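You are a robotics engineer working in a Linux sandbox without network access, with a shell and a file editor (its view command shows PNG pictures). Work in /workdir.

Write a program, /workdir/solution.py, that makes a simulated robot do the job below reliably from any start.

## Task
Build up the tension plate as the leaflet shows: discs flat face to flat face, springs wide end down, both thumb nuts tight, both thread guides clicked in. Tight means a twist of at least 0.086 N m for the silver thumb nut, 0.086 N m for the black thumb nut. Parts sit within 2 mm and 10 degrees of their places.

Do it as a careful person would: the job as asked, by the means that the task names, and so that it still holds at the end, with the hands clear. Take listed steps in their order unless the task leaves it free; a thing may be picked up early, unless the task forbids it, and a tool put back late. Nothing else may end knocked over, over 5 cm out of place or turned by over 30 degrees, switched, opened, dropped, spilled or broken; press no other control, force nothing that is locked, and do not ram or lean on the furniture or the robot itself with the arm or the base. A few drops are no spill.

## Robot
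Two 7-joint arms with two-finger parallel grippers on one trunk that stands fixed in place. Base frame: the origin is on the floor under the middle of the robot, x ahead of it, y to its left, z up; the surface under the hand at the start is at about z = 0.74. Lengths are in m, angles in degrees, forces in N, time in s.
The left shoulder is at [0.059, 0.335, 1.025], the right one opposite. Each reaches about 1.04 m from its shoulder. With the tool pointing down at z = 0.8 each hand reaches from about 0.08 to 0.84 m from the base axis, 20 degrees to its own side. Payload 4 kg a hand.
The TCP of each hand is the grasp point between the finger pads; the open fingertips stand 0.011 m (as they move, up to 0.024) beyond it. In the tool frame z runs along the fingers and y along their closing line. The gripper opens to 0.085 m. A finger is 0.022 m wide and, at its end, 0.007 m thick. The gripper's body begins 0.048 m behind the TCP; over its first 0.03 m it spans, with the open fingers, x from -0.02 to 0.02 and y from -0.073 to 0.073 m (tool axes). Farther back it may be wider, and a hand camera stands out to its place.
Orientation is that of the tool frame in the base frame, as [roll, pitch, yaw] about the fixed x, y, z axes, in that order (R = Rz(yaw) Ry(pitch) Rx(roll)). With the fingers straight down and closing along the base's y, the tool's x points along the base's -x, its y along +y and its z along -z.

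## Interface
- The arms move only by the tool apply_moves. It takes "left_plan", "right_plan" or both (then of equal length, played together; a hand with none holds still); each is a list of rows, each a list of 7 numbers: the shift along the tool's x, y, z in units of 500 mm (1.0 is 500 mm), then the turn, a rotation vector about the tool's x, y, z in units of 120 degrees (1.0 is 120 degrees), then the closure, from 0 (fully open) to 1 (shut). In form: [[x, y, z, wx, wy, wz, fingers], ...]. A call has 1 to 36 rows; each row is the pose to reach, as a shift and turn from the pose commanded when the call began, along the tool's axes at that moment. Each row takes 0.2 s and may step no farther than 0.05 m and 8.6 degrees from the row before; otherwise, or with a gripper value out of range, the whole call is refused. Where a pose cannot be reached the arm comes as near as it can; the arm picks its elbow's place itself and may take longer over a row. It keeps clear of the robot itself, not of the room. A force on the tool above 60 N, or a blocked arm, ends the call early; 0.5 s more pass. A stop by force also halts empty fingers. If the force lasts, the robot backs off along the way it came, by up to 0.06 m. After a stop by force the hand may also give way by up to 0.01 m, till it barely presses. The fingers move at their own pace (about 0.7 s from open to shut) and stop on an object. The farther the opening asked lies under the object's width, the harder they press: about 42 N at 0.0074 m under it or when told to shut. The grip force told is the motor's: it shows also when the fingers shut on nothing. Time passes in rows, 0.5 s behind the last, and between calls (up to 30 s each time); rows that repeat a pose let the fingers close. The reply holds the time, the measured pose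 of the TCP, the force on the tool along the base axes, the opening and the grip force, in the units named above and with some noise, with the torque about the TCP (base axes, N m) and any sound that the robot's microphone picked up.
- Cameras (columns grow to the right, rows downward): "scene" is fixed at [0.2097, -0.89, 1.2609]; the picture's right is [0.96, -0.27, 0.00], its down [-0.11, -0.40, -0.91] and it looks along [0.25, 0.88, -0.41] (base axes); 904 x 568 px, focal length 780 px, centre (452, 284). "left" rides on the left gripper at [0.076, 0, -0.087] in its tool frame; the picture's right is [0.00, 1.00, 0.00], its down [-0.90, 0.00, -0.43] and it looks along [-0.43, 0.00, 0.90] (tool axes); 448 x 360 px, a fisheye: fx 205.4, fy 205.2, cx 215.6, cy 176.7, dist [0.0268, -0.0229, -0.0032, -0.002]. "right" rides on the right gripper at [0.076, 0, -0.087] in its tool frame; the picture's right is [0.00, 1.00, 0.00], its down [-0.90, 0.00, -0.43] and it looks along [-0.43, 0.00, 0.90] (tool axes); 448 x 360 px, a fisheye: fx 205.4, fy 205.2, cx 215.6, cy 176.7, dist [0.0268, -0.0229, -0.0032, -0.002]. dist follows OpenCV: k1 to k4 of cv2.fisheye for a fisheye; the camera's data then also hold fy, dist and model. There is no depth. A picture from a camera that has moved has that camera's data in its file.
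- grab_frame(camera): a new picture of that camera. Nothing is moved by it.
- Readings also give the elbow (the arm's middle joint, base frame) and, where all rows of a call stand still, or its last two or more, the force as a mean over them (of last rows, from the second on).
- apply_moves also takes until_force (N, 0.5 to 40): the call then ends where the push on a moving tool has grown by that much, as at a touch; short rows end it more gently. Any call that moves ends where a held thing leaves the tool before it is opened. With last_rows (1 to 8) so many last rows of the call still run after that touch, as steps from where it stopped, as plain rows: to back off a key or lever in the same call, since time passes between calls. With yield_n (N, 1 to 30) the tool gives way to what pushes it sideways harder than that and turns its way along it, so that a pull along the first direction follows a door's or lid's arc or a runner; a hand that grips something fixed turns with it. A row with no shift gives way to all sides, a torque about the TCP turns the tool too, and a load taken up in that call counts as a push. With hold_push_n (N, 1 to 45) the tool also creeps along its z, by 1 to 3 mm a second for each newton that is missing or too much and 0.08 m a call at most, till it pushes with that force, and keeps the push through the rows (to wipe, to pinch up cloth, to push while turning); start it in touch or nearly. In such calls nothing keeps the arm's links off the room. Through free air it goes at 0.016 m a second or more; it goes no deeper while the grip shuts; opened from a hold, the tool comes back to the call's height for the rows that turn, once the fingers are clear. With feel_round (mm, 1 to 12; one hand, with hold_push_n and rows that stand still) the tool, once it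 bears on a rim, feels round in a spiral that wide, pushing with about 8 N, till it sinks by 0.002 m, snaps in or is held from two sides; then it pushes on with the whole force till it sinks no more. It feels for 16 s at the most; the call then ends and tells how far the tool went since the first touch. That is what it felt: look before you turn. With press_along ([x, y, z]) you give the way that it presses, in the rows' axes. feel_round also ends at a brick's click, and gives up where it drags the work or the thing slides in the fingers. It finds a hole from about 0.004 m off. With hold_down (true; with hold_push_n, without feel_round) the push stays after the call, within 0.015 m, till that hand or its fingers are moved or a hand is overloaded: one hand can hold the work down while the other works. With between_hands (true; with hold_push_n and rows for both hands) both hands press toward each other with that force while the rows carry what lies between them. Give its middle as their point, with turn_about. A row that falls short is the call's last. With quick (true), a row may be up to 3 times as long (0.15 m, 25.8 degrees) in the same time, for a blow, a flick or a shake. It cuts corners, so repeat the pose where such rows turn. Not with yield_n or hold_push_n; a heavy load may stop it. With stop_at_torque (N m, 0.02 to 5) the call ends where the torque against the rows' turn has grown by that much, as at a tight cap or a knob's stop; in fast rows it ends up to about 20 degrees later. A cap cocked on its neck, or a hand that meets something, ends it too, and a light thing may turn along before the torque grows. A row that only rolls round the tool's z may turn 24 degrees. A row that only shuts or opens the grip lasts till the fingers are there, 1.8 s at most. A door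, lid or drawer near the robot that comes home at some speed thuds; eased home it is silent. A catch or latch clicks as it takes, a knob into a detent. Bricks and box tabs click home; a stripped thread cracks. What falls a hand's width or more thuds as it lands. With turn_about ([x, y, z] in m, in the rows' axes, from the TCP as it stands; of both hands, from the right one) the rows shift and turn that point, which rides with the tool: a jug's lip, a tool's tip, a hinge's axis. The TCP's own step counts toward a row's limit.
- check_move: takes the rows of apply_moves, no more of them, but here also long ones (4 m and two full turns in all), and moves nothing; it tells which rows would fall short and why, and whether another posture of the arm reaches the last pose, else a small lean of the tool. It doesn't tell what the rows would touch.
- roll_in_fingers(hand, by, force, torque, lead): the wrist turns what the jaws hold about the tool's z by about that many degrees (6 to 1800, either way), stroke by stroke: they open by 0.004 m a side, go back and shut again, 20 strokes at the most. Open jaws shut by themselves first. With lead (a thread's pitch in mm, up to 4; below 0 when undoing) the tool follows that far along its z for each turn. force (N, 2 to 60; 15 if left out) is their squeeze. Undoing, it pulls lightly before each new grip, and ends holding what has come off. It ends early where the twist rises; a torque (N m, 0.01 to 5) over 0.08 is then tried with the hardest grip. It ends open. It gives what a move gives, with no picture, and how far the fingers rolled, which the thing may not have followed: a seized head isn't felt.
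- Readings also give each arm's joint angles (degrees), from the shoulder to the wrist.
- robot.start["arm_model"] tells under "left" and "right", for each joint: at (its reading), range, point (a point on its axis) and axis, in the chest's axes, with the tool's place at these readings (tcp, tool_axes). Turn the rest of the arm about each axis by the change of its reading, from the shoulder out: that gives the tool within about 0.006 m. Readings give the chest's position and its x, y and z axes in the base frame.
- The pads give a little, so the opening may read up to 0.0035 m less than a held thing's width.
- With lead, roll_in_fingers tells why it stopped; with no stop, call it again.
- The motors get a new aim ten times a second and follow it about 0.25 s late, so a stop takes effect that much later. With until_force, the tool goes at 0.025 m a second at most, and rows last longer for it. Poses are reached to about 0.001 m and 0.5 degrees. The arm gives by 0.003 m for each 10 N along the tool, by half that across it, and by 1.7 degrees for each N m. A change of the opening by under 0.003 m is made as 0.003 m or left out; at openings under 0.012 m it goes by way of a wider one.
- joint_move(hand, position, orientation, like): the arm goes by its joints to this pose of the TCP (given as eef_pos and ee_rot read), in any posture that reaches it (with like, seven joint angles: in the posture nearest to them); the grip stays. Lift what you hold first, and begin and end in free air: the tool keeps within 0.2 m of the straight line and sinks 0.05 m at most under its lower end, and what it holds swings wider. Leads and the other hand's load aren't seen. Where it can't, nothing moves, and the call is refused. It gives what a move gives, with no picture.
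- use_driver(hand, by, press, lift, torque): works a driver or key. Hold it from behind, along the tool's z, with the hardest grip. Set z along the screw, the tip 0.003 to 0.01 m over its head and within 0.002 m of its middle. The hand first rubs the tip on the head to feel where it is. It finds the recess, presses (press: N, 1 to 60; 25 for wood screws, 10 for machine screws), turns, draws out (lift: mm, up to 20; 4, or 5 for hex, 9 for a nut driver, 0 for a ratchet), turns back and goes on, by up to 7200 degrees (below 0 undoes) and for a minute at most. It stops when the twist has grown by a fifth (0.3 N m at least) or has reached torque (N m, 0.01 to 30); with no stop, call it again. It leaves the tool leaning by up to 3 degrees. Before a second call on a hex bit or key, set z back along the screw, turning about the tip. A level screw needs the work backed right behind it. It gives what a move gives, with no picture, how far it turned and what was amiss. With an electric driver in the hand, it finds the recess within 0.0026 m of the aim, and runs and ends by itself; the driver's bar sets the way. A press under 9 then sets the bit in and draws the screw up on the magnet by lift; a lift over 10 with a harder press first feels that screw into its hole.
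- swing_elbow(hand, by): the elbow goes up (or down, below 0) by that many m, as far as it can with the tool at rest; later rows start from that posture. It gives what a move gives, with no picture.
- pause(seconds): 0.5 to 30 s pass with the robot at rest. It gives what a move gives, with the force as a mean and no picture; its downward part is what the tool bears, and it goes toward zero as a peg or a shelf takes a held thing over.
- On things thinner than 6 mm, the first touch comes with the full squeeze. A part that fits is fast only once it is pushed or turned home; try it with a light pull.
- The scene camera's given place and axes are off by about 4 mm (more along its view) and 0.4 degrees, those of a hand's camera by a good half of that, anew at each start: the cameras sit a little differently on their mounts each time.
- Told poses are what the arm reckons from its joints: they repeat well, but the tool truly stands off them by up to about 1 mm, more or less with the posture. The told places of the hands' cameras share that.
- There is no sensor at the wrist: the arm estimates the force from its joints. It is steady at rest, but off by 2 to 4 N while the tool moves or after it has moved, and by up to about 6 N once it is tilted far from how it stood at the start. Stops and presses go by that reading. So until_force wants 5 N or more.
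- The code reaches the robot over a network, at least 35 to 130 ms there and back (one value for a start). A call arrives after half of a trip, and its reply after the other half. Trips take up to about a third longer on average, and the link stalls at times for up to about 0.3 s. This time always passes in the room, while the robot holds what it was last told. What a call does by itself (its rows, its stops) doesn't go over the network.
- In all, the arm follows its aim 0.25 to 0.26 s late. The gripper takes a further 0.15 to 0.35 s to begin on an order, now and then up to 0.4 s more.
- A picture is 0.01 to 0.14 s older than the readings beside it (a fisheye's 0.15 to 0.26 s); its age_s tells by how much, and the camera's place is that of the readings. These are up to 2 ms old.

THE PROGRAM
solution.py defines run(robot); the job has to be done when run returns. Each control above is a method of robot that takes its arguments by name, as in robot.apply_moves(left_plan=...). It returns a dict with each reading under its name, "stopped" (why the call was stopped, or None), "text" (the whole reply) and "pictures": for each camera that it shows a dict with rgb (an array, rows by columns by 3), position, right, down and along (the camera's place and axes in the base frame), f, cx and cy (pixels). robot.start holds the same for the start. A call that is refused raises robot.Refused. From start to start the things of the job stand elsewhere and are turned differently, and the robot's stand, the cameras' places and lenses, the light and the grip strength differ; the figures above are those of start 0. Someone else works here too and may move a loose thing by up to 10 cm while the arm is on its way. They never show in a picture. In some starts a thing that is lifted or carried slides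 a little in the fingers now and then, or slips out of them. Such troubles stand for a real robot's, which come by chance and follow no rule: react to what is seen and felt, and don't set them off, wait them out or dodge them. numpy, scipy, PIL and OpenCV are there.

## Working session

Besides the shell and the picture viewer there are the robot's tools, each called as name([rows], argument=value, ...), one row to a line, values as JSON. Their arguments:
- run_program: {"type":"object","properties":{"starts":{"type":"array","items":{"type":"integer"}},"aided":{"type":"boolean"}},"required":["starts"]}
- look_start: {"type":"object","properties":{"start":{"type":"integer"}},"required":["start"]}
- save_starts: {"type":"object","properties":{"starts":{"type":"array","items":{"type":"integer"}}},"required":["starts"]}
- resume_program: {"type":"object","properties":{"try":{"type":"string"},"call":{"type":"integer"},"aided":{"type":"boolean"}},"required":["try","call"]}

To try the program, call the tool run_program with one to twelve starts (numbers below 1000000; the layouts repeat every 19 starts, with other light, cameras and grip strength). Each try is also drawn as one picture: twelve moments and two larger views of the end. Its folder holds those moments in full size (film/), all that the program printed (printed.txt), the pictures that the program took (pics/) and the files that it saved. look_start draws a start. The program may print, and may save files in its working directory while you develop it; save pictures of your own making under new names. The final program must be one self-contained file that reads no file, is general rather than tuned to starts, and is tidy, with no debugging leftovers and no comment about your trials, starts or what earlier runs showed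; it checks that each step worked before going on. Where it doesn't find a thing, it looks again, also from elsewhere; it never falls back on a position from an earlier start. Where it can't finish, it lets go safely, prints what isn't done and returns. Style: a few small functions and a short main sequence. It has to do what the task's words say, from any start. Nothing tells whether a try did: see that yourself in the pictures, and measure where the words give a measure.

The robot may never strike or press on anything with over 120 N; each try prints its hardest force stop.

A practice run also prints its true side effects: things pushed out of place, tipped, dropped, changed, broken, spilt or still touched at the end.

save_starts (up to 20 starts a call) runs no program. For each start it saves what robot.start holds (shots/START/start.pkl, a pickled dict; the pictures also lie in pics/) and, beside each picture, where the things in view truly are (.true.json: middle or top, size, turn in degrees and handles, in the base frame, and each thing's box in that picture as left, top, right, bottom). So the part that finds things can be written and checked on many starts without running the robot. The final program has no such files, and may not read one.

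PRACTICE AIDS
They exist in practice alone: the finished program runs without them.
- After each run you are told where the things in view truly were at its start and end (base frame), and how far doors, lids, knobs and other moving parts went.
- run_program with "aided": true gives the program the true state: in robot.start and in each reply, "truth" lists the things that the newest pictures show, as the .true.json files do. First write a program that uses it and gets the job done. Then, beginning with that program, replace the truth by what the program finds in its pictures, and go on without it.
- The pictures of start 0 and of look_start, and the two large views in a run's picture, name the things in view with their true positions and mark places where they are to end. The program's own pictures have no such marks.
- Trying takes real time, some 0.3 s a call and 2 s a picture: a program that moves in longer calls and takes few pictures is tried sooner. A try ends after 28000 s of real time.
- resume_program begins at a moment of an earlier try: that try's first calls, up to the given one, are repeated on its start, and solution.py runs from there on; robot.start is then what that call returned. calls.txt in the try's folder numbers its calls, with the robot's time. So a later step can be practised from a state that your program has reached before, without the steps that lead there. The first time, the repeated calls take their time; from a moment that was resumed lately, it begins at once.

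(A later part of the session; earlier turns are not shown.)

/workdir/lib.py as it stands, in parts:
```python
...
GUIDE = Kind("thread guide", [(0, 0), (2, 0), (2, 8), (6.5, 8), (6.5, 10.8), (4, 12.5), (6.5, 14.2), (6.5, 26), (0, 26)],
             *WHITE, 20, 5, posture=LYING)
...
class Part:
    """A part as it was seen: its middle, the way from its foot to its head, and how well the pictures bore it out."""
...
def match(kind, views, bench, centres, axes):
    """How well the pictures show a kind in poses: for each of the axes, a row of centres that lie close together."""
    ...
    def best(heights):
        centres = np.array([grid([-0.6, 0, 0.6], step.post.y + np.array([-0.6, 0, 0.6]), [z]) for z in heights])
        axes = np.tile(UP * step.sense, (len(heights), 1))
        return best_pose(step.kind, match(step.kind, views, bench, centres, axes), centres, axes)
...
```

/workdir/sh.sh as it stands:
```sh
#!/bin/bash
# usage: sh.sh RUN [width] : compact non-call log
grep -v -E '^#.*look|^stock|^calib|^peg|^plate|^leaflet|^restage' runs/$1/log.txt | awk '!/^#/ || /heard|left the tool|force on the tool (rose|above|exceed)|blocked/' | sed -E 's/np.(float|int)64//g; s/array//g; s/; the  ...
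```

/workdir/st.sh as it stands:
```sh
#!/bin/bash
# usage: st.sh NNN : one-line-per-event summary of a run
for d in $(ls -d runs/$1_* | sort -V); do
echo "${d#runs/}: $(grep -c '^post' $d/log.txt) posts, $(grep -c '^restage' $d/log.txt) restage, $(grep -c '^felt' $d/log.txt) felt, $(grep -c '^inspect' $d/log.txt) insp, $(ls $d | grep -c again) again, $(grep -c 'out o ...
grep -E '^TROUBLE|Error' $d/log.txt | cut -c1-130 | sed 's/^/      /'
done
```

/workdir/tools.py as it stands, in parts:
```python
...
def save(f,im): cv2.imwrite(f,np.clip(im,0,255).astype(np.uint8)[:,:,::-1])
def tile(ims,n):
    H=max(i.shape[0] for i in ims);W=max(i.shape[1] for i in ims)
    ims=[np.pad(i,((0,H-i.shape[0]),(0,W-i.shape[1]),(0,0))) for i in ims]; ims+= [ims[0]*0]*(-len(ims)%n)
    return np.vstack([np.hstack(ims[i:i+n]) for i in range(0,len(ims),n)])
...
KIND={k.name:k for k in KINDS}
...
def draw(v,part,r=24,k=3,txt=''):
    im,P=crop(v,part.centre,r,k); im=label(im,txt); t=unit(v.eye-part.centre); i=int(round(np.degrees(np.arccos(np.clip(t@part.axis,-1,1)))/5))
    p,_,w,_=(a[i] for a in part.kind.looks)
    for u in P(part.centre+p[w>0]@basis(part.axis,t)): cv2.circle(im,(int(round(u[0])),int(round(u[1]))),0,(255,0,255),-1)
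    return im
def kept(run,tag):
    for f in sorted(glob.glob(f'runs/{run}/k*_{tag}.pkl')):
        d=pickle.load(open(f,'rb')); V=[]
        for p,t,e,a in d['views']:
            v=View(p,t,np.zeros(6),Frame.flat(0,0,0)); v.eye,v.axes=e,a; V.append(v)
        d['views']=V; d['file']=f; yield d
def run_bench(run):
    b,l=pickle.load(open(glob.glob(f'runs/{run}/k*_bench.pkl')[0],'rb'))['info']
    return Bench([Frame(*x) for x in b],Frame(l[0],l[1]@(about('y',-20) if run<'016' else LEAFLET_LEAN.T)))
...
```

run_program(starts=[60,61,62,63,66,67,87,91,93,94,76,78], aided=false)

```text
start 60: the program ran to its end; ended at 1688 s after 724 calls; force stops 0; side effects: none; picture: runs/039_start60/film.png
truly, at the start (base frame, m): white felt washer middle [0.498, 0.333, 0.762], turned 86.0 degrees; small tension disc middle [0.493, 0.277, 0.759], turned 86.0 degrees; small tension disc middle [0.489, 0.222, 0.762], turned 86.0 degrees; small spring seat middle [0.485, 0.166, 0.762], turned 86.0 degrees; small beehive spring middle [0.343, 0.018, 0.747], turned -120.0 degrees; blue spacer barrel middle [0.373, -0.351, 0.745], turned -174.0 degrees; red felt washer middle [0.445, -0.216, 0.762], turned 90.0 degrees; large tension disc middle [0.445, -0.272, 0.759], turned 90.0 degrees; large tension disc middle [0.445, -0.328, 0.762], turned 90.0 degrees; large spring seat middle [0.445, -0.384, 0.762], turned 90.0 degrees; large beehive spring middle [0.667, -0.395, 0.749], turned -59.0 degrees; silver thumb nut middle [0.444, 0.054, 0.748], turned 157.0 degrees; thread guide middle [0.496, 0.025, 0.755], turned -91.0 degrees; black thumb nut middle [0.577, -0.255, 0.748], turned -160.0 degrees; thread guide middle [0.605, -0.471, 0.747],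 turned -177.0 degrees; peg board middle [0.521, 0.247, 0.752], turned -94.0 degrees
truly, at the end (base frame, m): small tension disc middle [0.53, -0.017, 0.778], turned 90.0 degrees; small tension disc middle [0.53, -0.017, 0.783], turned 90.0 degrees; small spring seat middle [0.53, -0.016, 0.785], turned 91.0 degrees; small beehive spring middle [0.529, -0.017, 0.794], turned -114.0 degrees; blue spacer barrel middle [0.53, -0.083, 0.779], turned 169.0 degrees; large tension disc middle [0.53, -0.083, 0.788], turned 90.0 degrees; large tension disc middle [0.53, -0.083, 0.793], turned 90.0 degrees; large spring seat middle [0.53, -0.083, 0.795], turned 51.0 degrees; large beehive spring middle [0.53, -0.083, 0.806], turned -120.0 degrees; silver thumb nut middle [0.53, -0.017, 0.809], turned 154.0 degrees; thread guide middle [0.53, 0.032, 0.779], turned 59.0 degrees; black thumb nut middle [0.53, -0.083, 0.823], turned 40.0 degrees; thread guide middle [0.53, -0.132, 0.779], turned -89.0 degrees; peg board middle [0.475, -0.3, 0.752], turned -90.0 degrees; peg board middle [0.521, 0.248, 0.752], turned -94.0 degrees

start 61: the program ran to its end; ended at 1559 s after 648 calls; force stops 0; side effects: none; picture: runs/039_start61/film.png
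truly, at the start (base frame, m): white felt washer middle [0.442, 0.41, 0.762], turned 85.0 degrees; small tension disc middle [0.437, 0.354, 0.759], turned 85.0 degrees; small tension disc middle [0.433, 0.298, 0.762], turned 85.0 degrees; small spring seat middle [0.428, 0.242, 0.762], turned 85.0 degrees; small beehive spring middle [0.485, 0.243, 0.757], turned 144.0 degrees; blue spacer barrel middle [0.331, -0.241, 0.745], turned 135.0 degrees; red felt washer middle [0.395, -0.116, 0.762], turned 90.0 degrees; large tension disc middle [0.395, -0.172, 0.759], turned 90.0 degrees; large tension disc middle [0.395, -0.228, 0.762], turned 90.0 degrees; large spring seat middle [0.395, -0.284, 0.762], turned 90.0 degrees; large beehive spring middle [0.456, -0.391, 0.749], turned 8.0 degrees; silver thumb nut middle [0.366, 0.319, 0.748], turned -152.0 degrees; thread guide middle [0.515, 0.394, 0.756], turned -178.0 degrees; black thumb nut middle [0.52, -0.376, 0.748], turned 145.0 degrees; thread guide middle [0.353, -0.052, 0.747], turned 57.0 degrees; peg board middle [0.465, 0.324, 0.752], turned -95.0 degrees
truly, at the end (base frame, m): small tension disc middle [0.48, 0.083, 0.778], turned 89.0 degrees; small tension disc middle [0.479, 0.083, 0.783], turned 92.0 degrees; small spring seat middle [0.48, 0.083, 0.785], turned 86.0 degrees; small beehive spring middle [0.479, 0.083, 0.794], turned 145.0 degrees; blue spacer barrel middle [0.48, 0.017, 0.779], turned 136.0 degrees; large tension disc middle [0.48, 0.017, 0.788], turned 88.0 degrees; large tension disc middle [0.48, 0.017, 0.793], turned 88.0 degrees; large spring seat middle [0.48, 0.017, 0.795], turned 90.0 degrees; large beehive spring middle [0.48, 0.017, 0.806], turned 10.0 degrees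; silver thumb nut middle [0.48, 0.083, 0.809], turned -176.0 degrees; thread guide middle [0.48, 0.132, 0.779], turned 105.0 degrees; black thumb nut middle [0.48, 0.017, 0.823], turned -40.0 degrees; thread guide middle [0.48, -0.032, 0.779], turned -89.0 degrees; peg board middle [0.464, 0.324, 0.752], turned -95.0 degrees; peg board middle [0.425, -0.2, 0.752], turned -90.0 degrees; orange heel lift middle [0.342, -0.76, 0.744], turned -84.0 degrees

start 62: the program ran to its end; ended at 2324 s after 1179 calls; force stops 0; side effects: none; picture: runs/039_start62/film.png
truly, at the start (base frame, m): white felt washer middle [0.354, 0.446, 0.762], turned 92.0 degrees; small tension disc middle [0.355, 0.39, 0.759], turned 92.0 degrees; small tension disc middle [0.357, 0.334, 0.762], turned 92.0 degrees; small spring seat middle [0.358, 0.278, 0.762], turned 92.0 degrees; small beehive spring middle [0.249, 0.424, 0.747], turned -113.0 degrees; blue spacer barrel middle [0.388, 0.071, 0.753], turned -24.0 degrees; red felt washer middle [0.355, -0.032, 0.762], turned 62.0 degrees; large tension disc middle [0.329, -0.082, 0.759], turned 62.0 degrees; large tension disc middle [0.302, -0.131, 0.762], turned 62.0 degrees; large spring seat middle [0.276, -0.18, 0.762], turned 62.0 degrees; large beehive spring middle [0.337, 0.077, 0.749], turned 131.0 degrees; silver thumb nut middle [0.288, 0.375, 0.748], turned -167.0 degrees; thread guide middle [0.33, 0.208, 0.747], turned 116.0 degrees; black thumb nut middle [0.41, -0.138, 0.752], turned -95.0 degrees; thread guide middle [0.444, -0.299, 0.747], turned -46.0 degrees; leaflet middle [0.557, 0.11, 0.887], turned -91.0 degrees
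truly, at the end (base frame, m): small tension disc middle [0.43, 0.133, 0.778], turned 87.0 degrees; small tension disc middle [0.43, 0.133, 0.783], turned 87.0 degrees; small spring seat middle [0.43, 0.133, 0.785], turned 95.0 degrees; small beehive spring middle [0.431, 0.133, 0.794], turned -113.0 degrees; blue spacer barrel middle [0.43, 0.068, 0.779], turned 67.0 degrees; large tension disc middle [0.43, 0.067, 0.788], turned 61.0 degrees; large tension disc middle [0.43, 0.067, 0.793], turned 54.0 degrees; large spring seat middle [0.43, 0.067, 0.795], turned 69.0 degrees; large beehive spring middle [0.43, 0.067, 0.806], turned 130.0 degrees; silver thumb nut middle [0.43, 0.133, 0.809], turned -176.0 degrees; thread guide middle [0.43, 0.182, 0.779], turned 118.0 degrees; black thumb nut middle [0.43, 0.067, 0.823], turned -47.0 degrees; thread guide middle [0.43, 0.018, 0.779], turned -117.0 degrees; peg board middle [0.386, 0.363, 0.752], turned -88.0 degrees; peg board middle [0.342, -0.12, 0.752], turned -118.0 degrees; leaflet middle [0.557, 0.11, 0.887], turned -91.0 degrees

start 63: the program ran to its end; ended at 1568 s after 650 calls; force stops 0; side effects: none; picture: runs/039_start63/film.png
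truly, at the start (base frame, m): white felt washer middle [0.493, 0.313, 0.762], turned 103.0 degrees; small tension disc middle [0.506, 0.258, 0.759], turned 103.0 degrees; small tension disc middle [0.519, 0.204, 0.762], turned 103.0 degrees; small spring seat middle [0.532, 0.15, 0.762], turned 103.0 degrees; small beehive spring middle [0.579, 0.316, 0.757], turned 138.0 degrees; blue spacer barrel middle [0.627, -0.344, 0.745], turned -112.0 degrees; red felt washer middle [0.499, -0.204, 0.762], turned 90.0 degrees; large tension disc middle [0.499, -0.26, 0.759], turned 90.0 degrees; large tension disc middle [0.499, -0.316, 0.762], turned 90.0 degrees; large spring seat middle [0.499, -0.372, 0.762], turned 90.0 degrees; large beehive spring middle [0.583, -0.137, 0.749], turned -155.0 degrees; silver thumb nut middle [0.413, 0.097, 0.748], turned -166.0 degrees; thread guide middle [0.491, 0.067, 0.747], turned -35.0 degrees; black thumb nut middle [0.417, -0.288, 0.748], turned -23.0 degrees; thread guide middle [0.4, -0.015, 0.747], turned -24.0 degrees; peg board middle [0.529, -0.288, 0.752], turned -90.0 degrees
truly, at the end (base frame, m): small tension disc middle [0.58, 0.033, 0.778], turned 104.0 degrees; small tension disc middle [0.58, 0.033, 0.783], turned 106.0 degrees; small spring seat middle [0.58, 0.033, 0.785], turned 106.0 degrees; small beehive spring middle [0.58, 0.033, 0.794], turned 139.0 degrees; blue spacer barrel middle [0.581, -0.033, 0.779], turned -113.0 degrees; large tension disc middle [0.58, -0.032, 0.788], turned 90.0 degrees; large tension disc middle [0.58, -0.033, 0.793], turned 93.0 degrees; large spring seat middle [0.58, -0.033, 0.795], turned 90.0 degrees; large beehive spring middle [0.58, -0.033, 0.806], turned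 -157.0 degrees; silver thumb nut middle [0.58, 0.033, 0.809], turned -164.0 degrees; thread guide middle [0.58, 0.082, 0.779], turned 90.0 degrees; black thumb nut middle [0.58, -0.033, 0.823], turned 147.0 degrees; thread guide middle [0.58, -0.082, 0.779], turned -90.0 degrees; peg board middle [0.529, -0.288, 0.752], turned -90.0 degrees; peg board middle [0.542, 0.238, 0.752], turned -77.0 degrees

start 66: the program ran to its end; ended at 1579 s after 665 calls; force stops 0; side effects: none; picture: runs/039_start66/film.png
truly, at the start (base frame, m): white felt washer middle [0.543, 0.307, 0.762], turned 89.0 degrees; small tension disc middle [0.541, 0.251, 0.759], turned 89.0 degrees; small tension disc middle [0.54, 0.195, 0.762], turned 89.0 degrees; small spring seat middle [0.538, 0.139, 0.762], turned 89.0 degrees; small beehive spring middle [0.443, 0.207, 0.747], turned -105.0 degrees; blue spacer barrel middle [0.483, -0.169, 0.745], turned -38.0 degrees; red felt washer middle [0.52, -0.227, 0.762], turned 89.0 degrees; large tension disc middle [0.519, -0.283, 0.759], turned 89.0 degrees; large tension disc middle [0.518, -0.339, 0.762], turned 89.0 degrees; large spring seat middle [0.517, -0.395, 0.762], turned 89.0 degrees; large beehive spring middle [0.421, -0.2, 0.749], turned 1.0 degrees; silver thumb nut middle [0.64, -0.101, 0.748], turned 39.0 degrees; thread guide middle [0.542, -0.086, 0.755], turned -82.0 degrees; black thumb nut middle [0.454, -0.439, 0.748], turned -114.0 degrees; thread guide middle [0.443, -0.081, 0.747], turned 20.0 degrees; peg board middle [0.571, 0.222, 0.752], turned -91.0 degrees
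truly, at the end (base frame, m): small tension disc middle [0.579, -0.017, 0.778], turned 89.0 degrees; small tension disc middle [0.579, -0.017, 0.783], turned 89.0 degrees; small spring seat middle [0.58, -0.017, 0.785], turned 93.0 degrees; small beehive spring middle [0.581, -0.017, 0.794], turned -110.0 degrees; blue spacer barrel middle [0.58, -0.083, 0.779], turned -35.0 degrees; large tension disc middle [0.58, -0.083, 0.788], turned 90.0 degrees; large tension disc middle [0.58, -0.083, 0.793], turned 90.0 degrees; large spring seat middle [0.58, -0.083, 0.795], turned 90.0 degrees; large beehive spring middle [0.58, -0.082, 0.806], turned 1.0 degrees; silver thumb nut middle [0.58, -0.017, 0.809], turned 4.0 degrees; thread guide middle [0.58, 0.032, 0.779], turned 81.0 degrees; black thumb nut middle [0.58, -0.083, 0.823], turned 51.0 degrees; thread guide middle [0.58, -0.132, 0.779], turned -88.0 degrees; peg board middle [0.548, -0.312, 0.752], turned -91.0 degrees; peg board middle [0.571, 0.222, 0.752], turned -92.0 degrees

start 67: the program ran to its end; ended at 1861 s after 782 calls; force stops 0; side effects: none; picture: runs/039_start67/film.png
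truly, at the start (base frame, m): white felt washer middle [0.437, 0.316, 0.762], turned 80.0 degrees; small tension disc middle [0.427, 0.261, 0.759], turned 80.0 degrees; small tension disc middle [0.418, 0.206, 0.762], turned 80.0 degrees; small spring seat middle [0.408, 0.151, 0.762], turned 80.0 degrees; small beehive spring middle [0.348, 0.27, 0.747], turned -109.0 degrees; blue spacer barrel middle [0.609, -0.256, 0.745], turned 141.0 degrees; red felt washer middle [0.395, -0.166, 0.762], turned 90.0 degrees; large tension disc middle [0.395, -0.222, 0.759], turned 90.0 degrees; large tension disc middle [0.395, -0.278, 0.762], turned 90.0 degrees; large spring seat middle [0.395, -0.334, 0.762], turned 90.0 degrees; large beehive spring middle [0.338, -0.296, 0.749], turned 155.0 degrees; silver thumb nut middle [0.288, 0.112, 0.748], turned -6.0 degrees; thread guide middle [0.441, 0.141, 0.756], turned 92.0 degrees; black thumb nut middle [0.493, -0.169, 0.751], turned -38.0 degrees; thread guide middle [0.297, -0.204, 0.747], turned 156.0 degrees; leaflet middle [0.613, 0.012, 0.887], turned -92.0 degrees
truly, at the end (base frame, m): small tension disc middle [0.48, 0.033, 0.778], turned 93.0 degrees; small tension disc middle [0.48, 0.033, 0.783], turned 81.0 degrees; small spring seat middle [0.479, 0.033, 0.785], turned 74.0 degrees; small beehive spring middle [0.479, 0.033, 0.794], turned -111.0 degrees; blue spacer barrel middle [0.48, -0.034, 0.779], turned -22.0 degrees; large tension disc middle [0.48, -0.033, 0.788], turned 90.0 degrees; large tension disc middle [0.479, -0.033, 0.793], turned 88.0 degrees; large spring seat middle [0.48, -0.033, 0.795], turned 113.0 degrees; large beehive spring middle [0.48, -0.033, 0.806], turned 159.0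 degrees; silver thumb nut middle [0.48, 0.033, 0.809], turned -13.0 degrees; thread guide middle [0.48, 0.082, 0.779], turned 82.0 degrees; black thumb nut middle [0.48, -0.033, 0.823], turned -20.0 degrees; thread guide middle [0.48, -0.082, 0.779], turned -70.0 degrees; peg board middle [0.425, -0.25, 0.752], turned -90.0 degrees; peg board middle [0.452, 0.228, 0.752], turned -100.0 degrees

start 87: the program ran to its end; ended at 2743 s after 1158 calls; force stops 0; side effects: none; picture: runs/039_start87/film.png
truly, at the start (base frame, m): white felt washer middle [0.395, 0.284, 0.762], turned 90.0 degrees; small tension disc middle [0.395, 0.228, 0.759], turned 90.0 degrees; small tension disc middle [0.395, 0.172, 0.762], turned 90.0 degrees; small spring seat middle [0.395, 0.116, 0.762], turned 90.0 degrees; small beehive spring middle [0.596, 0.245, 0.747], turned -59.0 degrees; blue spacer barrel middle [0.295, -0.367, 0.745], turned -144.0 degrees; red felt washer middle [0.373, -0.197, 0.762], turned 99.0 degrees; large tension disc middle [0.382, -0.253, 0.759], turned 99.0 degrees; large tension disc middle [0.391, -0.308, 0.762], turned 99.0 degrees; large spring seat middle [0.4, -0.363, 0.762], turned 99.0 degrees; large beehive spring middle [0.329, -0.022, 0.749], turned 8.0 degrees; silver thumb nut middle [0.297, 0.169, 0.748], turned -49.0 degrees; thread guide middle [0.562, -0.051, 0.746], turned -51.0 degrees; black thumb nut middle [0.382, -0.039, 0.748], turned 162.0 degrees; thread guide middle [0.63, -0.3, 0.747], turned 159.0 degrees; leaflet middle [0.634, -0.05, 0.887], turned -90.0 degrees
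truly, at the end (base frame, m): small tension disc middle [0.48, -0.017, 0.778], turned 90.0 degrees; small tension disc middle [0.48, -0.017, 0.783], turned 90.0 degrees; small spring seat middle [0.48, -0.017, 0.785], turned 90.0 degrees; small beehive spring middle [0.48, -0.017, 0.794], turned -22.0 degrees; blue spacer barrel middle [0.48, -0.082, 0.779], turned -147.0 degrees; large tension disc middle [0.48, -0.082, 0.788], turned 92.0 degrees; large tension disc middle [0.479, -0.083, 0.793], turned 94.0 degrees; large spring seat middle [0.48, -0.083, 0.795], turned 106.0 degrees; large beehive spring middle [0.48, -0.083, 0.806], turned 11.0 degrees; silver thumb nut middle [0.48, -0.017, 0.809], turned -36.0 degrees; thread guide middle [0.48, 0.032, 0.779], turned -13.0 degrees; black thumb nut middle [0.48, -0.083, 0.823], turned -93.0 degrees; thread guide middle [0.48, -0.132, 0.779], turned -48.0 degrees; peg board middle [0.416, -0.276, 0.752], turned -81.0 degrees; peg board middle [0.424, 0.2, 0.752], turned -90.0 degrees

start 91: the program ran to its end; ended at 1701 s after 698 calls; force stops 0; side effects: none; picture: runs/039_start91/film.png
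truly, at the start (base frame, m): white felt washer middle [0.448, 0.222, 0.762], turned 88.0 degrees; small tension disc middle [0.447, 0.166, 0.759], turned 88.0 degrees; small tension disc middle [0.445, 0.11, 0.762], turned 88.0 degrees; small spring seat middle [0.443, 0.054, 0.762], turned 88.0 degrees; small beehive spring middle [0.354, -0.044, 0.747], turned 122.0 degrees; blue spacer barrel middle [0.431, -0.108, 0.745], turned -143.0 degrees; red felt washer middle [0.46, -0.248, 0.762], turned 95.0 degrees; large tension disc middle [0.464, -0.304, 0.759], turned 95.0 degrees; large tension disc middle [0.469, -0.36, 0.762], turned 95.0 degrees; large spring seat middle [0.473, -0.416, 0.762], turned 95.0 degrees; silver thumb nut middle [0.573, -0.04, 0.756], turned 172.0 degrees; thread guide middle [0.559, 0.295, 0.747], turned -92.0 degrees; black thumb nut middle [0.596, -0.488, 0.748], turned 91.0 degrees; thread guide middle [0.407, -0.48, 0.747], turned -23.0 degrees; peg board middle [0.476, 0.137, 0.752], turned -92.0 degrees; peg board middle [0.496, -0.33, 0.752], turned -85.0 degrees
truly, at the end (base frame, m): small tension disc middle [0.53, -0.066, 0.778], turned 89.0 degrees; small tension disc middle [0.53, -0.066, 0.783], turned 89.0 degrees; small spring seat middle [0.53, -0.066, 0.785], turned 89.0 degrees; small beehive spring middle [0.53, -0.067, 0.794], turned 119.0 degrees; blue spacer barrel middle [0.53, -0.132, 0.779], turned -143.0 degrees; large tension disc middle [0.53, -0.133, 0.788], turned 92.0 degrees; large tension disc middle [0.53, -0.133, 0.793], turned 92.0 degrees; large spring seat middle [0.53, -0.133, 0.795], turned 94.0 degrees; large beehive spring middle [0.53, -0.133, 0.806], turned -88.0 degrees; silver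 thumb nut middle [0.53, -0.067, 0.809], turned -109.0 degrees; thread guide middle [0.53, -0.018, 0.779], turned 90.0 degrees; black thumb nut middle [0.53, -0.133, 0.823], turned -107.0 degrees; thread guide middle [0.53, -0.182, 0.779], turned -92.0 degrees; peg board middle [0.496, -0.33, 0.752], turned -85.0 degrees; peg board middle [0.476, 0.137, 0.752], turned -92.0 degrees

start 93: the program ran to its end; ended at 2052 s after 904 calls; force stops 0; side effects: none; picture: runs/039_start93/film.png
truly, at the start (base frame, m): white felt washer middle [0.448, 0.373, 0.762], turned 97.0 degrees; small tension disc middle [0.455, 0.318, 0.759], turned 97.0 degrees; small tension disc middle [0.461, 0.262, 0.762], turned 97.0 degrees; small spring seat middle [0.468, 0.207, 0.762], turned 97.0 degrees; small beehive spring middle [0.624, 0.245, 0.747], turned -161.0 degrees; blue spacer barrel middle [0.531, -0.218, 0.745], turned 4.0 degrees; red felt washer middle [0.363, -0.093, 0.762], turned 94.0 degrees; large tension disc middle [0.367, -0.149, 0.759], turned 94.0 degrees; large tension disc middle [0.371, -0.205, 0.762], turned 94.0 degrees; large spring seat middle [0.375, -0.26, 0.762], turned 94.0 degrees; large beehive spring middle [0.578, 0.131, 0.749], turned 123.0 degrees; silver thumb nut middle [0.472, 0.072, 0.75], turned 88.0 degrees; thread guide middle [0.502, 0.144, 0.747], turned 52.0 degrees; black thumb nut middle [0.532, -0.296, 0.748], turned -71.0 degrees; thread guide middle [0.543, -0.138, 0.747], turned 60.0 degrees; peg board middle [0.488, 0.294, 0.752], turned -83.0 degrees
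truly, at the end (base frame, m): small tension disc middle [0.53, 0.033, 0.778], turned 88.0 degrees; small tension disc middle [0.53, 0.033, 0.783], turned 89.0 degrees; small spring seat middle [0.53, 0.033, 0.785], turned 93.0 degrees; small beehive spring middle [0.529, 0.033, 0.794], turned 21.0 degrees; blue spacer barrel middle [0.53, -0.033, 0.779], turned 4.0 degrees; large tension disc middle [0.531, -0.033, 0.788], turned 88.0 degrees; large tension disc middle [0.53, -0.033, 0.793], turned 90.0 degrees; large spring seat middle [0.53, -0.033, 0.795], turned 95.0 degrees; large beehive spring middle [0.53, -0.033, 0.806], turned -177.0 degrees; silver thumb nut middle [0.53, 0.033, 0.809], turned -100.0 degrees; thread guide middle [0.53, -0.082, 0.779], turned -89.0 degrees; black thumb nut middle [0.53, -0.033, 0.823], turned 101.0 degrees; thread guide middle [0.53, 0.082, 0.779], turned 115.0 degrees; peg board middle [0.488, 0.294, 0.752], turned -83.0 degrees; peg board middle [0.399, -0.175, 0.752], turned -86.0 degrees

start 94: the program ran to its end; ended at 1909 s after 815 calls; force stops 0; side effects: none; picture: runs/039_start94/film.png
truly, at the start (base frame, m): white felt washer middle [0.374, 0.306, 0.762], turned 80.0 degrees; small tension disc middle [0.365, 0.251, 0.759], turned 80.0 degrees; small tension disc middle [0.355, 0.196, 0.762], turned 80.0 degrees; small spring seat middle [0.346, 0.141, 0.762], turned 80.0 degrees; small beehive spring middle [0.366, 0.073, 0.747], turned 36.0 degrees; blue spacer barrel middle [0.304, -0.275, 0.745], turned -161.0 degrees; red felt washer middle [0.416, -0.246, 0.762], turned 79.0 degrees; large tension disc middle [0.406, -0.301, 0.759], turned 79.0 degrees; large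 tension disc middle [0.395, -0.356, 0.762], turned 79.0 degrees; large spring seat middle [0.384, -0.411, 0.762], turned 79.0 degrees; large beehive spring middle [0.308, -0.002, 0.749], turned -85.0 degrees; silver thumb nut middle [0.244, 0.049, 0.748], turned 65.0 degrees; thread guide middle [0.597, 0.218, 0.747], turned -131.0 degrees; black thumb nut middle [0.483, -0.01, 0.752], turned -100.0 degrees; thread guide middle [0.347, -0.081, 0.747], turned -27.0 degrees; leaflet middle [0.584, -0.05, 0.887], turned -90.0 degrees
truly, at the end (base frame, m): small tension disc middle [0.43, -0.017, 0.778], turned 89.0 degrees; small tension disc middle [0.43, -0.017, 0.783], turned 83.0 degrees; small spring seat middle [0.43, -0.017, 0.785], turned 69.0 degrees; small beehive spring middle [0.43, -0.017, 0.794], turned 31.0 degrees; blue spacer barrel middle [0.43, -0.083, 0.779], turned -156.0 degrees; large tension disc middle [0.43, -0.083, 0.788], turned 87.0 degrees; large tension disc middle [0.43, -0.083, 0.793], turned 87.0 degrees; large spring seat middle [0.43, -0.083, 0.795], turned 78.0 degrees; large beehive spring middle [0.43, -0.083, 0.806], turned -89.0 degrees; silver thumb nut middle [0.43, -0.017, 0.809], turned 59.0 degrees; thread guide middle [0.43, -0.132, 0.779], turned -139.0 degrees; black thumb nut middle [0.43, -0.083, 0.823], turned -92.0 degrees; thread guide middle [0.43, 0.032, 0.779], turned -83.0 degrees; peg board middle [0.43, -0.335, 0.752], turned -101.0 degrees; peg board middle [0.39, 0.219, 0.752], turned -100.0 degrees

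start 76: the program ran to its end; ended at 2210 s after 993 calls; force stops 0; side effects: none; picture: runs/039_start76/film.png
truly, at the start (base frame, m): white felt washer middle [0.369, 0.244, 0.762], turned 93.0 degrees; small tension disc middle [0.372, 0.188, 0.759], turned 93.0 degrees; small tension disc middle [0.375, 0.132, 0.762], turned 93.0 degrees; small spring seat middle [0.378, 0.076, 0.762], turned 93.0 degrees; small beehive spring middle [0.5, 0.238, 0.747], turned -151.0 degrees; blue spacer barrel middle [0.647, -0.376, 0.745], turned -175.0 degrees; red felt washer middle [0.369, -0.13, 0.762], turned 115.0 degrees; large tension disc middle [0.393, -0.181, 0.759], turned 115.0 degrees; large tension disc middle [0.416, -0.232, 0.762], turned 115.0 degrees; large spring seat middle [0.44, -0.282, 0.762], turned 115.0 degrees; large beehive spring middle [0.619, -0.293, 0.749], turned -65.0 degrees; silver thumb nut middle [0.562, 0.316, 0.748], turned -129.0 degrees; thread guide middle [0.611, 0.309, 0.747], turned -135.0 degrees; black thumb nut middle [0.565, -0.181, 0.748], turned 149.0 degrees; peg board middle [0.404, 0.162, 0.752], turned -87.0 degrees; peg board middle [0.432, -0.194, 0.752], turned -65.0 degrees
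truly, at the end (base frame, m): small tension disc middle [0.529, -0.017, 0.778], turned 90.0 degrees; small tension disc middle [0.529, -0.017, 0.783], turned 90.0 degrees; small spring seat middle [0.53, -0.017, 0.785], turned 95.0 degrees; small beehive spring middle [0.529, -0.017, 0.794], turned -158.0 degrees; blue spacer barrel middle [0.529, -0.083, 0.779], turned -178.0 degrees; large tension disc middle [0.529, -0.083, 0.788], turned 116.0 degrees; large tension disc middle [0.53, -0.084, 0.793], turned 140.0 degrees; large spring seat middle [0.53, -0.083, 0.795], turned 111.0 degrees; large beehive spring middle [0.53, -0.082, 0.806], turned 113.0 degrees; silver thumb nut middle [0.53, -0.017, 0.809], turned -135.0 degrees; thread guide middle [0.53, -0.132, 0.779], turned -91.0 degrees; black thumb nut middle [0.53, -0.083, 0.823], turned -73.0 degrees; thread guide middle [0.53, 0.032, 0.779], turned 113.0 degrees; peg board middle [0.432, -0.194, 0.752], turned -65.0 degrees; peg board middle [0.403, 0.162, 0.752], turned -87.0 degrees

start 78: the program ran to its end; ended at 1685 s after 736 calls; force stops 0; side effects: none; picture: runs/039_start78/film.png
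truly, at the start (base frame, m): white felt washer middle [0.372, 0.318, 0.762], turned 80.0 degrees; small tension disc middle [0.362, 0.263, 0.759], turned 80.0 degrees; small tension disc middle [0.352, 0.208, 0.762], turned 80.0 degrees; small spring seat middle [0.343, 0.153, 0.762], turned 80.0 degrees; small beehive spring middle [0.502, 0.313, 0.747], turned -139.0 degrees; blue spacer barrel middle [0.382, -0.069, 0.745], turned -148.0 degrees; red felt washer middle [0.436, -0.174, 0.762], turned 93.0 degrees; large tension disc middle [0.439, -0.23, 0.759], turned 93.0 degrees; large tension disc middle [0.443, -0.286, 0.762], turned 93.0 degrees; large spring seat middle [0.446, -0.342, 0.762], turned 93.0 degrees; large beehive spring middle [0.375, -0.222, 0.749], turned 8.0 degrees; silver thumb nut middle [0.429, 0.443, 0.748], turned 150.0 degrees; thread guide middle [0.351, -0.02, 0.747], turned -155.0 degrees; black thumb nut middle [0.29, -0.162, 0.748], turned -104.0 degrees; thread guide middle [0.374, -0.149, 0.747], turned -4.0 degrees; leaflet middle [0.622, -0.056, 0.887], turned -90.0 degrees
truly, at the end (base frame, m): small tension disc middle [0.48, 0.033, 0.778], turned 83.0 degrees; small tension disc middle [0.48, 0.033, 0.783], turned 83.0 degrees; small spring seat middle [0.48, 0.033, 0.785], turned 69.0 degrees; small beehive spring middle [0.48, 0.033, 0.794], turned -159.0 degrees; blue spacer barrel middle [0.48, -0.034, 0.779], turned -153.0 degrees; large tension disc middle [0.48, -0.033, 0.788], turned 90.0 degrees; large tension disc middle [0.48, -0.033, 0.793], turned 90.0 degrees; large spring seat middle [0.48, -0.033, 0.795], turned 96.0 degrees; large beehive spring middle [0.48, -0.033, 0.806], turned 11.0 degrees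; silver thumb nut middle [0.48, 0.033, 0.809], turned 153.0 degrees; thread guide middle [0.48, -0.082, 0.779], turned -88.0 degrees; black thumb nut middle [0.48, -0.033, 0.823], turned 64.0 degrees; thread guide middle [0.48, 0.082, 0.779], turned 85.0 degrees; peg board middle [0.387, 0.23, 0.752], turned -100.0 degrees; peg board middle [0.471, -0.256, 0.752], turned -87.0 degrees
```

```bash
cd /workdir; cp -r src old/src_039; ./st.sh 039 | sed 's/did not get there (stopped in row [0-9]* ([a-z]* hand)//' | cut -c1-105; cat runs/039*/log.txt | grep '^carry' | awk '{printf "%d\n",$2}' | sort | uniq -c
```

```text
039_start60: 15 posts, 1 restage, 0 felt, 17 insp, 1 again, 0 short, 0 thud, t=#724 t=1687 END cpu 65.42
039_start61: 15 posts, 0 restage, 6 felt, 15 insp, 0 again, 0 short, 0 thud, t=#648 t=1558 END cpu 47.32
039_start62: 19 posts, 5 restage, 7 felt, 22 insp, 4 again, 12 short, 0 thud, t=#1179 t=2324 END cpu 113.
      TROUBLE the right hand did not get there (out of reach)
      TROUBLE the fingers met something beside the small beehive spring
      TROUBLE the small beehive spring was not reached
      TROUBLE the small beehive spring at the pre-tension post did not go on
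039_start63: 15 posts, 0 restage, 4 felt, 15 insp, 0 again, 0 short, 0 thud, t=#650 t=1567 END cpu 51.92
039_start66: 15 posts, 1 restage, 4 felt, 16 insp, 0 again, 0 short, 0 thud, t=#665 t=1579 END cpu 43.36
039_start67: 16 posts, 3 restage, 3 felt, 19 insp, 1 again, 2 short, 0 thud, t=#782 t=1860 END cpu 75.23
      TROUBLE the right hand : the held thing left the tool; the commanded pose is now t
039_start76: 16 posts, 2 restage, 2 felt, 31 insp, 3 again, 0 short, 0 thud, t=#993 t=2209 END cpu 153.5
      TROUBLE the right hand : the held thing left the tool; the commanded pose is now t
039_start78: 16 posts, 0 restage, 9 felt, 16 insp, 1 again, 1 short, 0 thud, t=#736 t=1685 END cpu 51.49
      TROUBLE the small beehive spring at the pre-tension post did not go on
039_start87: 20 posts, 6 restage, 5 felt, 31 insp, 5 again, 5 short, 0 thud, t=#1158 t=2743 END cpu 359.0
      TROUBLE the fingers did not close on the thread guide
      TROUBLE the fingers did not close on the thread guide
      TROUBLE the fingers did not close on the thread guide
      TROUBLE the fingers met something beside the thread guide
      TROUBLE the silver thumb nut was not reached
039_start91: 15 posts, 1 restage, 9 felt, 19 insp, 0 again, 0 short, 0 thud, t=#698 t=1701 END cpu 67.46
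039_start93: 15 posts, 3 restage, 0 felt, 30 insp, 1 again, 0 short, 0 thud, t=#904 t=2051 END cpu 132.4
039_start94: 15 posts, 3 restage, 10 felt, 22 insp, 1 again, 2 short, 0 thud, t=#815 t=1909 END cpu 94.29
     12 105
     14 140
    180 75
```

```bash
cd /workdir; echo 87; ./sh.sh 039_start87 120 | grep -v -E '^(carry|over|sunk|post|width 1[239])' | sed -n '/guide at the right/,/white felt/p' | head -50;  ./sh.sh 039_start87 120 | sed -n '/= silver/,$p' | head -14; echo 62;  ./sh.sh 039_start62 120 | grep -B4 -A3 TROUBLE | grep -v -E '^(carry|over|post)'
```

```text
87
===== thread guide at the right hole
inspect thread guide [75.6 -5.2 13.] 0.3 -> [82.6 -0.2 6.3] [-0.7 -0.6 0.] 0.3
grip right [66.9, -13.3, 29.7], yaw=-140, tilt=-30, lean=0 o17.8 False
width 0.0 13.0
TROUBLE the fingers did not close on the thread guide
inspect thread guide [151.6 -241.4 6.5] 0.3 -> [153.1 -248.4 6.5] [-0.9 0.3 0.] 0.3
grip right [148.1, -257.1, 24.0], yaw=-120, tilt=-50, lean=0 o41.7 False
width 26.4 26.0
inspect thread guide [-139.6 -19.9 6.6] 1.0 -> [-138.7 -21.0 6.5] [-0.5 0.8 0.] 0.5
grip right [-147.2, -9.1, 27.5], yaw=-54.5, tilt=25, lean=0.0 o26.9 False
felt 5.8 [3.5 -0.1]
#274 w 0.0 25.9 heard: snap | stopped in row 14 right hand: the force on the tool changed by as much as was asked
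proud 0.0 True
===== thread guide at the left hole
inspect thread guide [75.8 1.6 13.] 0.3 -> [80.1 7.5 6.5] [-0.6 -0.8 0.] 0.4
grip left [65.6, -6.7, 29.8], yaw=40, tilt=30, lean=0 o23.0 False
width 0.0 13.0
TROUBLE the fingers did not close on the thread guide
inspect thread guide [79. 2.5 13.] 0.3 -> [82.6 8.7 6.5] [-0.4 -0.8 0.] 0.3
inspect thread guide [-85.1 224.6 23.] 0.2 -> small tension disc [-84.8 222.6 22.0] [0. 0. 1.] 0.6
inspect thread guide [-83.4 -249.2 25.] 0.2 -> large tension disc [-85.4 -258.5 22.0] [0. 0. 1.] 0.6
inspect thread guide [120.2 299.1 6.4] 0.2 -> small beehive spring [117.4 294.6 7.] [0. 0. 1.] 0.6
grip left [66.9 , 14.4, 27.4], yaw=160, tilt=-30, lean=0 o35.5 False
width 18.3 26.0
TROUBLE the fingers did not close on the thread guide
inspect thread guide [79.2 5.6 12.8] 0.5 -> [79.1 5.5 12.7] [-0.3 0.0 0.9] 0.4
inspect thread guide [-170.2 230.2 10.8] 0.2 -> [-191.6 231.4 6.5] [-0.7 0.6 0.] 0.1
inspect thread guide [-85.4 -258.3 27.5] 0.3 -> large tension disc [-85.0 -257.7 22.0] [0. 0. 1.] 0.4
inspect thread guide [85.8 202.8 7.4] 0.1 -> [84.3 194.4 6.5] [-0.9 0.1 0.] 0.1
grip left [60.7, 5.7, 32.7], yaw=0, tilt=50, lean=0 o27.6 False
TROUBLE the fingers met something beside the thread guide
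inspect thread guide [78.6 6.0 12.9] 0.4 -> [83.8 12.0 6.5] [-0.3 -0.9 0.] 0.3
inspect thread guide [120.6 299.2 6.4] 0.3 -> small beehive spring [117.1 295.0 7.] [0. 0. 1.] 0.6
inspect thread guide [-86.9 -254.1 27.1] 0.3 -> large tension disc [-85.0 -258.6 22.0] [0. 0. 1.] 0.6
inspect thread guide [106.5 286.3 13.] 0.2 -> small beehive spring [116.7 293.9 7.] [0. 0. 1.] 0.5
grip left [76.2, 12.0, 27.3], yaw=0, tilt=20, lean=0 o43.0 False
width 21.3 26.0
inspect thread guide [-139.1 -19.7 8.1] 1.0 -> [-140.9 -17.9 6.5] [0.4 -0.9 0.] 0.3
grip left [-134.7, -31.1, 27.5], yaw=115.2, tilt=25, lean=0.0 o26.9 False
felt 5.1 [1.8 -0.1]
#664 w 0.0 26.2 heard: snap | stopped in row 15 left hand: the force on the tool changed by as much as was asked
proud 0.0 True
===== white felt washer at the pre-tension post
===== silver thumb nut at the pre-tension post
inspect silver thumb nut [-182.3 219. 8.5] 0.6 -> [-182.1 219.4 8.5] [0. 0. 1.] 0.5
grip left [-182.1, 219.4, 27.2], yaw=90, tilt=0, lean=0.0 o34.7 False
TROUBLE the silver thumb nut was not reached
post -0.0 -0.0 -1.0
inspect silver thumb nut [-182.5 218.4 8.5] 0.6 -> [-182.1 219.2 8.5] [0. 0. 1.] 0.5
grip left [-182.1, 219.2, 27.2], yaw=75, tilt=0, lean=0.0 o34.7 False
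width 20.7 20.8
carry 75.0
over 120 -0.0
started 3.6 [0.8 0.3] -119.8
nut 0.7 [0.9 33.6 90.7]
nut 2.0 [0.9 32.8 89.4]
nut 2.3 [0.9 33.2 89.1]
62
inspect thread guide [13.3 -398.7 6.5] 0.3 -> [13.8 -398.7 6.5] [0.6 -0.7 0.] 0.4
grip right [23.7, -409.3, 27.5], yaw=-227.0, tilt=25, lean=0.0 o26.9 False
width 12.7 13.0
TROUBLE the right hand did not get there out of reach
inspect thread guide [-113.3 26.0 13.] 0.4 -> [-112.8 19.5 6.5] [-0. 1. 0.] 0.4
--
===== small beehive spring at the pre-tension post
inspect small beehive spring [-180.3 325. 7.] 0.6 -> [-180.8 325.1 7.] [0. 0. 1.] 0.6
grip left [-182.2 , 328.9, 27.0], yaw=110, tilt=-10, lean=0 o28.3 False
TROUBLE the fingers met something beside the small beehive spring
inspect small beehive spring [-180.2 324.6 7.] 0.6 -> [-180.7 325.0 7.] [0. 0. 1.] 0.6
grip left [-178.1, 321.9, 27.0], yaw=130, tilt=10, lean=0 o28.3 False
TROUBLE the small beehive spring was not reached
inspect small beehive spring [-180.3 325.2 7.] 0.6 -> [-180.7 324.9 7.] [0. 0. 1.] 0.6
grip left [-180.7, 329.0, 27.0], yaw=90, tilt=-10, lean=0 o28.3 False
--
sunk 15.8 of 20.0
felt 15.8 [-1.5 1.4]
sunk 15.8 of 20.0
felt 15.8 [-1.0 -0.1]
TROUBLE the small beehive spring at the pre-tension post did not go on
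inspect small beehive spring [-108.9 19.7 7.] 0.6 -> [-109.1 19.8 7.] [0. 0. 1.] 0.7
```

```bash
cd /workdir; for r in 76 93 94; do echo $r; ./sh.sh 039_start$r 125 | awk '/^=====/{if(n>3)printf "%s",b; b="";n=0} /^inspect/{n++} !/^(carry|over|sunk|post|felt|nut|proud)/{b=b $0 "\n"} END{if(n>3)printf "%s",b}' | sed 's/inspect //; s/thread guide/guide/; s/tension //g; s/ thumb//'; done
```

```text
76
===== guide at the right hole
guide [36.7 -43.7 14.5] 0.3 -> [37.2 -43.7 14.5] [-0.2 -0.9 0.] 0.3
guide [81.6 359.5 6.4] 0.3 -> [81.3 359.5 6.4] [-0.7 -0.7 0.] 0.5
grip left [76.3, 354.5, 25.9], yaw=50, tilt=0, lean=0 o28.9 False
width 13.2 13.0
guide [37.2 -43.7 14.5] 0.3 -> [37.1 -43.7 14.5] [-0.2 -0.9 0.] 0.3
guide [-119.6 9.8 7.0] 1.0 -> [-120.6 11.1 6.5] [0.9 0.2 0.] 0.4
grip right [-106.4, 14.4, 27.5], yaw=-166.8, tilt=25, lean=0.0 o26.9 False
width 12.8 13.0
#221 w 0.0 30.4 heard: snap | stopped in row 15 right hand: the force on the tool changed by as much as was asked
===== guide at the left hole
guide [37.1 -43.7 14.5] 0.3 -> [37.2 -44.0 14.5] [-0.2 -0.9 0.] 0.2
guide [-43.3 -100.4 12.] 0.2 -> [-43.4 -121.8 16.4] [-0.8 -0.4 0.] 0.0
guide [68.0 362.5 13.] 0.1 -> [46.9 359.9 6.5] [0.7 -0.6 0.] 0.1
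guide [36.0 388.3 6.5] 0.1 -> [43.1 386.5 6.5] [-0.4 -0.8 0.] 0.1
guide [38. -51.7 21.1] 0.3 -> [37.3 -43.7 14.5] [-0.2 -0.9 0.] 0.2
guide [-0.5 31.8 46.9] 0.2 -> white felt washer [1.7 35.1 36.5] [0. 0. 1.] 0.1
guide [-22.7 37.5 42.2] 0.1 -> [-14.2 29.3 40.5] [1. 0.0 0.] 0.1
guide [93.3 205. 13.] 0.1 -> [91.9 201.7 6.5] [1. -0.0 0.] 0.1
guide [90.3 191.2 10.8] 0.2 -> [91.8 202.5 6.5] [1. -0.0 0.] 0.1
guide [43.9 -35.1 15.2] 0.2 -> [37.5 -43.5 14.5] [-0.2 -0.9 0.] 0.2
guide [-35.6 86.5 13.] 0.1 -> [-31.7 97.1 11.6] [-0.5 0.2 0.8] 0.1
guide [-18.2 -33.3 47.] 0.1 -> small disc [-18.8 -12.7 36.0] [0. 0. 1.] 0.0
grip right [44.3, -44.7, 33.4], yaw=-10, tilt=0, lean=0 o31.9 False
width 26.0 26.0
guide [-119.8 9.8 6.8] 1.0 -> [-122.6 11.5 6.5] [-0.5 -0.8 0.] 0.5
grip left [-130.2, -0.9, 27.5], yaw=58.4, tilt=25, lean=0.0 o26.9 False
width 12.8 13.0
#498 w 0.0 27.6 heard: snap | stopped in row 15 left hand: the force on the tool changed by as much as was asked
93
===== guide at the right hole
guide [13.7 -138.6 6.5] 0.4 -> [13.8 -138.4 6.5] [0.4 0.8 0.] 0.3
guide [-28.4 143.4 6.5] 0.3 -> [-28.3 143.6 6.5] [0.6 0.7 0.] 0.4
grip left [-24.0, 149.1, 25.9], yaw=50, tilt=0, lean=0 o27.8 False
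width 12.9 13.0
guide [13.8 -138.4 6.5] 0.3 -> [13.9 -138.3 6.5] [0.4 0.8 0.] 0.2
guide [-100.0 0.0 7.0] 1.0 -> [-99.9 -0.5 6.5] [0. 1. 0.] 0.4
grip right [-99.9, 14.0, 27.5], yaw=-90.0, tilt=25, lean=0.0 o26.9 False
width 12.9 13.0
#222 w 0.0 24.9 heard: snap | stopped in row 15 right hand: the force on the tool changed by as much as was asked
===== guide at the left hole
guide [13.9 -138.3 6.5] 0.2 -> [13.8 -138.3 6.5] [0.4 0.8 0.] 0.2
guide [-153.9 -198.2 25.] 0.3 -> large disc [-158.0 -204.5 22.0] [0. 0. 1.] 0.6
guide [-67.2 66.8 6.5] 0.1 -> [-62.2 62.0 6.5] [0.0 -1. 0.] 0.1
guide [-68.3 87.0 6.5] 0.1 -> [-59.2 90.1 6.5] [-0.0 1. 0.] 0.1
grip right [17.2, -132.2, 25.9], yaw=-120, tilt=0, lean=0 o27.1 False
width 12.9 13.0
guide [-99.6 -0.0 6.8] 1.0 -> [-99.6 -2.9 6.5] [0.9 -0.2 0.] 0.2
guide [-153.9 -198.2 25.] 0.3 -> large disc [-158.3 -204.4 22.0] [0. 0. 1.] 0.6
guide [1.7 -34.9 40.5] 0.1 -> [-17.6 -22.9 40.5] [-0.0 -1. 0.] 0.1
guide [71.5 237.3 13.] 0.1 -> small beehive spring [92.9 245.5 7.] [0. 0. 1.] 0.5
guide [-94.2 -6.9 12.9] 0.4 -> [-99.6 -2.8 6.5] [0.9 -0.2 0.] 0.3
guide [-157.7 -201.1 27.8] 0.3 -> large disc [-158.2 -204.8 22.0] [0. 0. 1.] 0.6
guide [90.8 195.2 7.9] 0.1 -> [87.3 185.4 6.5] [-1. 0. 0.] 0.1
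guide [4.1 31.9 47.1] 0.1 -> [-0.5 37.5 46.8] [-0.0 0.3 0.9] 0.1
grip left [-85.5, -6.7, 27.5], yaw=164.5, tilt=25, lean=0.0 o26.9 False
width 12.9 13.0
#446 w 0.0 20.6 heard: snap | stopped in row 15 left hand: the force on the tool changed by as much as was asked
94
===== guide at the left hole
guide [-1.7 -28.5 47.] 0.1 -> [0.2 -10.5 40.5] [0.9 -0.1 0.] 0.0
guide [68.5 39.6 6.5] 0.1 -> [71.8 41.2 6.5] [1. 0. 0.] 0.1
guide [94.2 205.2 13.] 0.1 -> [90.2 188.6 6.5] [-1. -0. 0.] 0.1
guide [-111.7 31.1 13.] 0.4 -> [-117.8 35.7 6.5] [0.9 -0.3 0.] 0.4
grip left [-107.4, 32.0, 25.9], yaw=160, tilt=0, lean=0 o27.1 False
width 12.8 13.0
guide [-90.4 -10.2 7.1] 1.0 -> [-89.7 -8.9 6.5] [-0.0 -1. 0.] 0.4
grip left [-89.8, -23.4, 27.5], yaw=89.5, tilt=25, lean=0.0 o26.9 False
width 12.8 13.0
#355 w 0.0 14.1 heard: snap | stopped in row 14 left hand: the force on the tool changed by as much as was asked
```

```bash
cd /workdir; cat > t43.py <<'E'
from tools import *
lib.LOG=lambda *a:None
ims=[]
for run,xy in (('039_start93',(13.9,-138.3)),('039_start93',(-99.6,-2.9)),('039_start76',(37.2,-44))):
    B=run_bench(run); best=None
    for d in kept(run,'close'):
        n,g,c,a,s=d['info']
        if np.linalg.norm(c[:2]-xy)<1.5 and (best is None or s<best['info'][4]): best=d
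    d=best; n,g,c,a,s=d['info']
    P=Part(KIND[n],c,a); row=[draw(v,P,r=30,k=4,txt=f'{match(P.kind,[v],B,c[None,None],a[None])[0,0]:.2f} {s:.2f}') for v in d['views']]
    t=GUIDE.spread; GUIDE.spread=(99,99,99); print(s,match(GUIDE,d['views'],B,c[None,None],a[None])[0,0]); GUIDE.spread=t
    ims+=row+[row[0]*0]*(4-len(row))
save('/tmp/o.png',tile(ims[:16],4))
E
python3 t43.py; grep -h '^inspect thread guide' runs/03[689]*/log.txt | grep -v -E '\-> [a-z]' | awk '{printf "%.2f\n", int($NF*50)/50}' | sort -n | uniq -c | awk '{printf "%s:%s ",$2,$1}'
```

```text
0.28769181628538615 0.3701608469695734
0.27766452135730957 0.37127500473236175
0.2234752152174454 0.4127602731248128
-0.04:1 -0.00:1 0.00:1 0.04:1 0.06:4 0.08:7 0.10:9 0.12:7 0.14:6 0.16:4 0.18:2 0.22:1 0.24:3 0.26:1 0.28:3 0.30:4 0.32:1 0.34:1 0.36:3 0.38:5 0.40:8 0.42:17 0.44:8 0.46:12 0.48:18 0.50:14 0.52:9 0.54:12 0.56:5 0.58:3 
```

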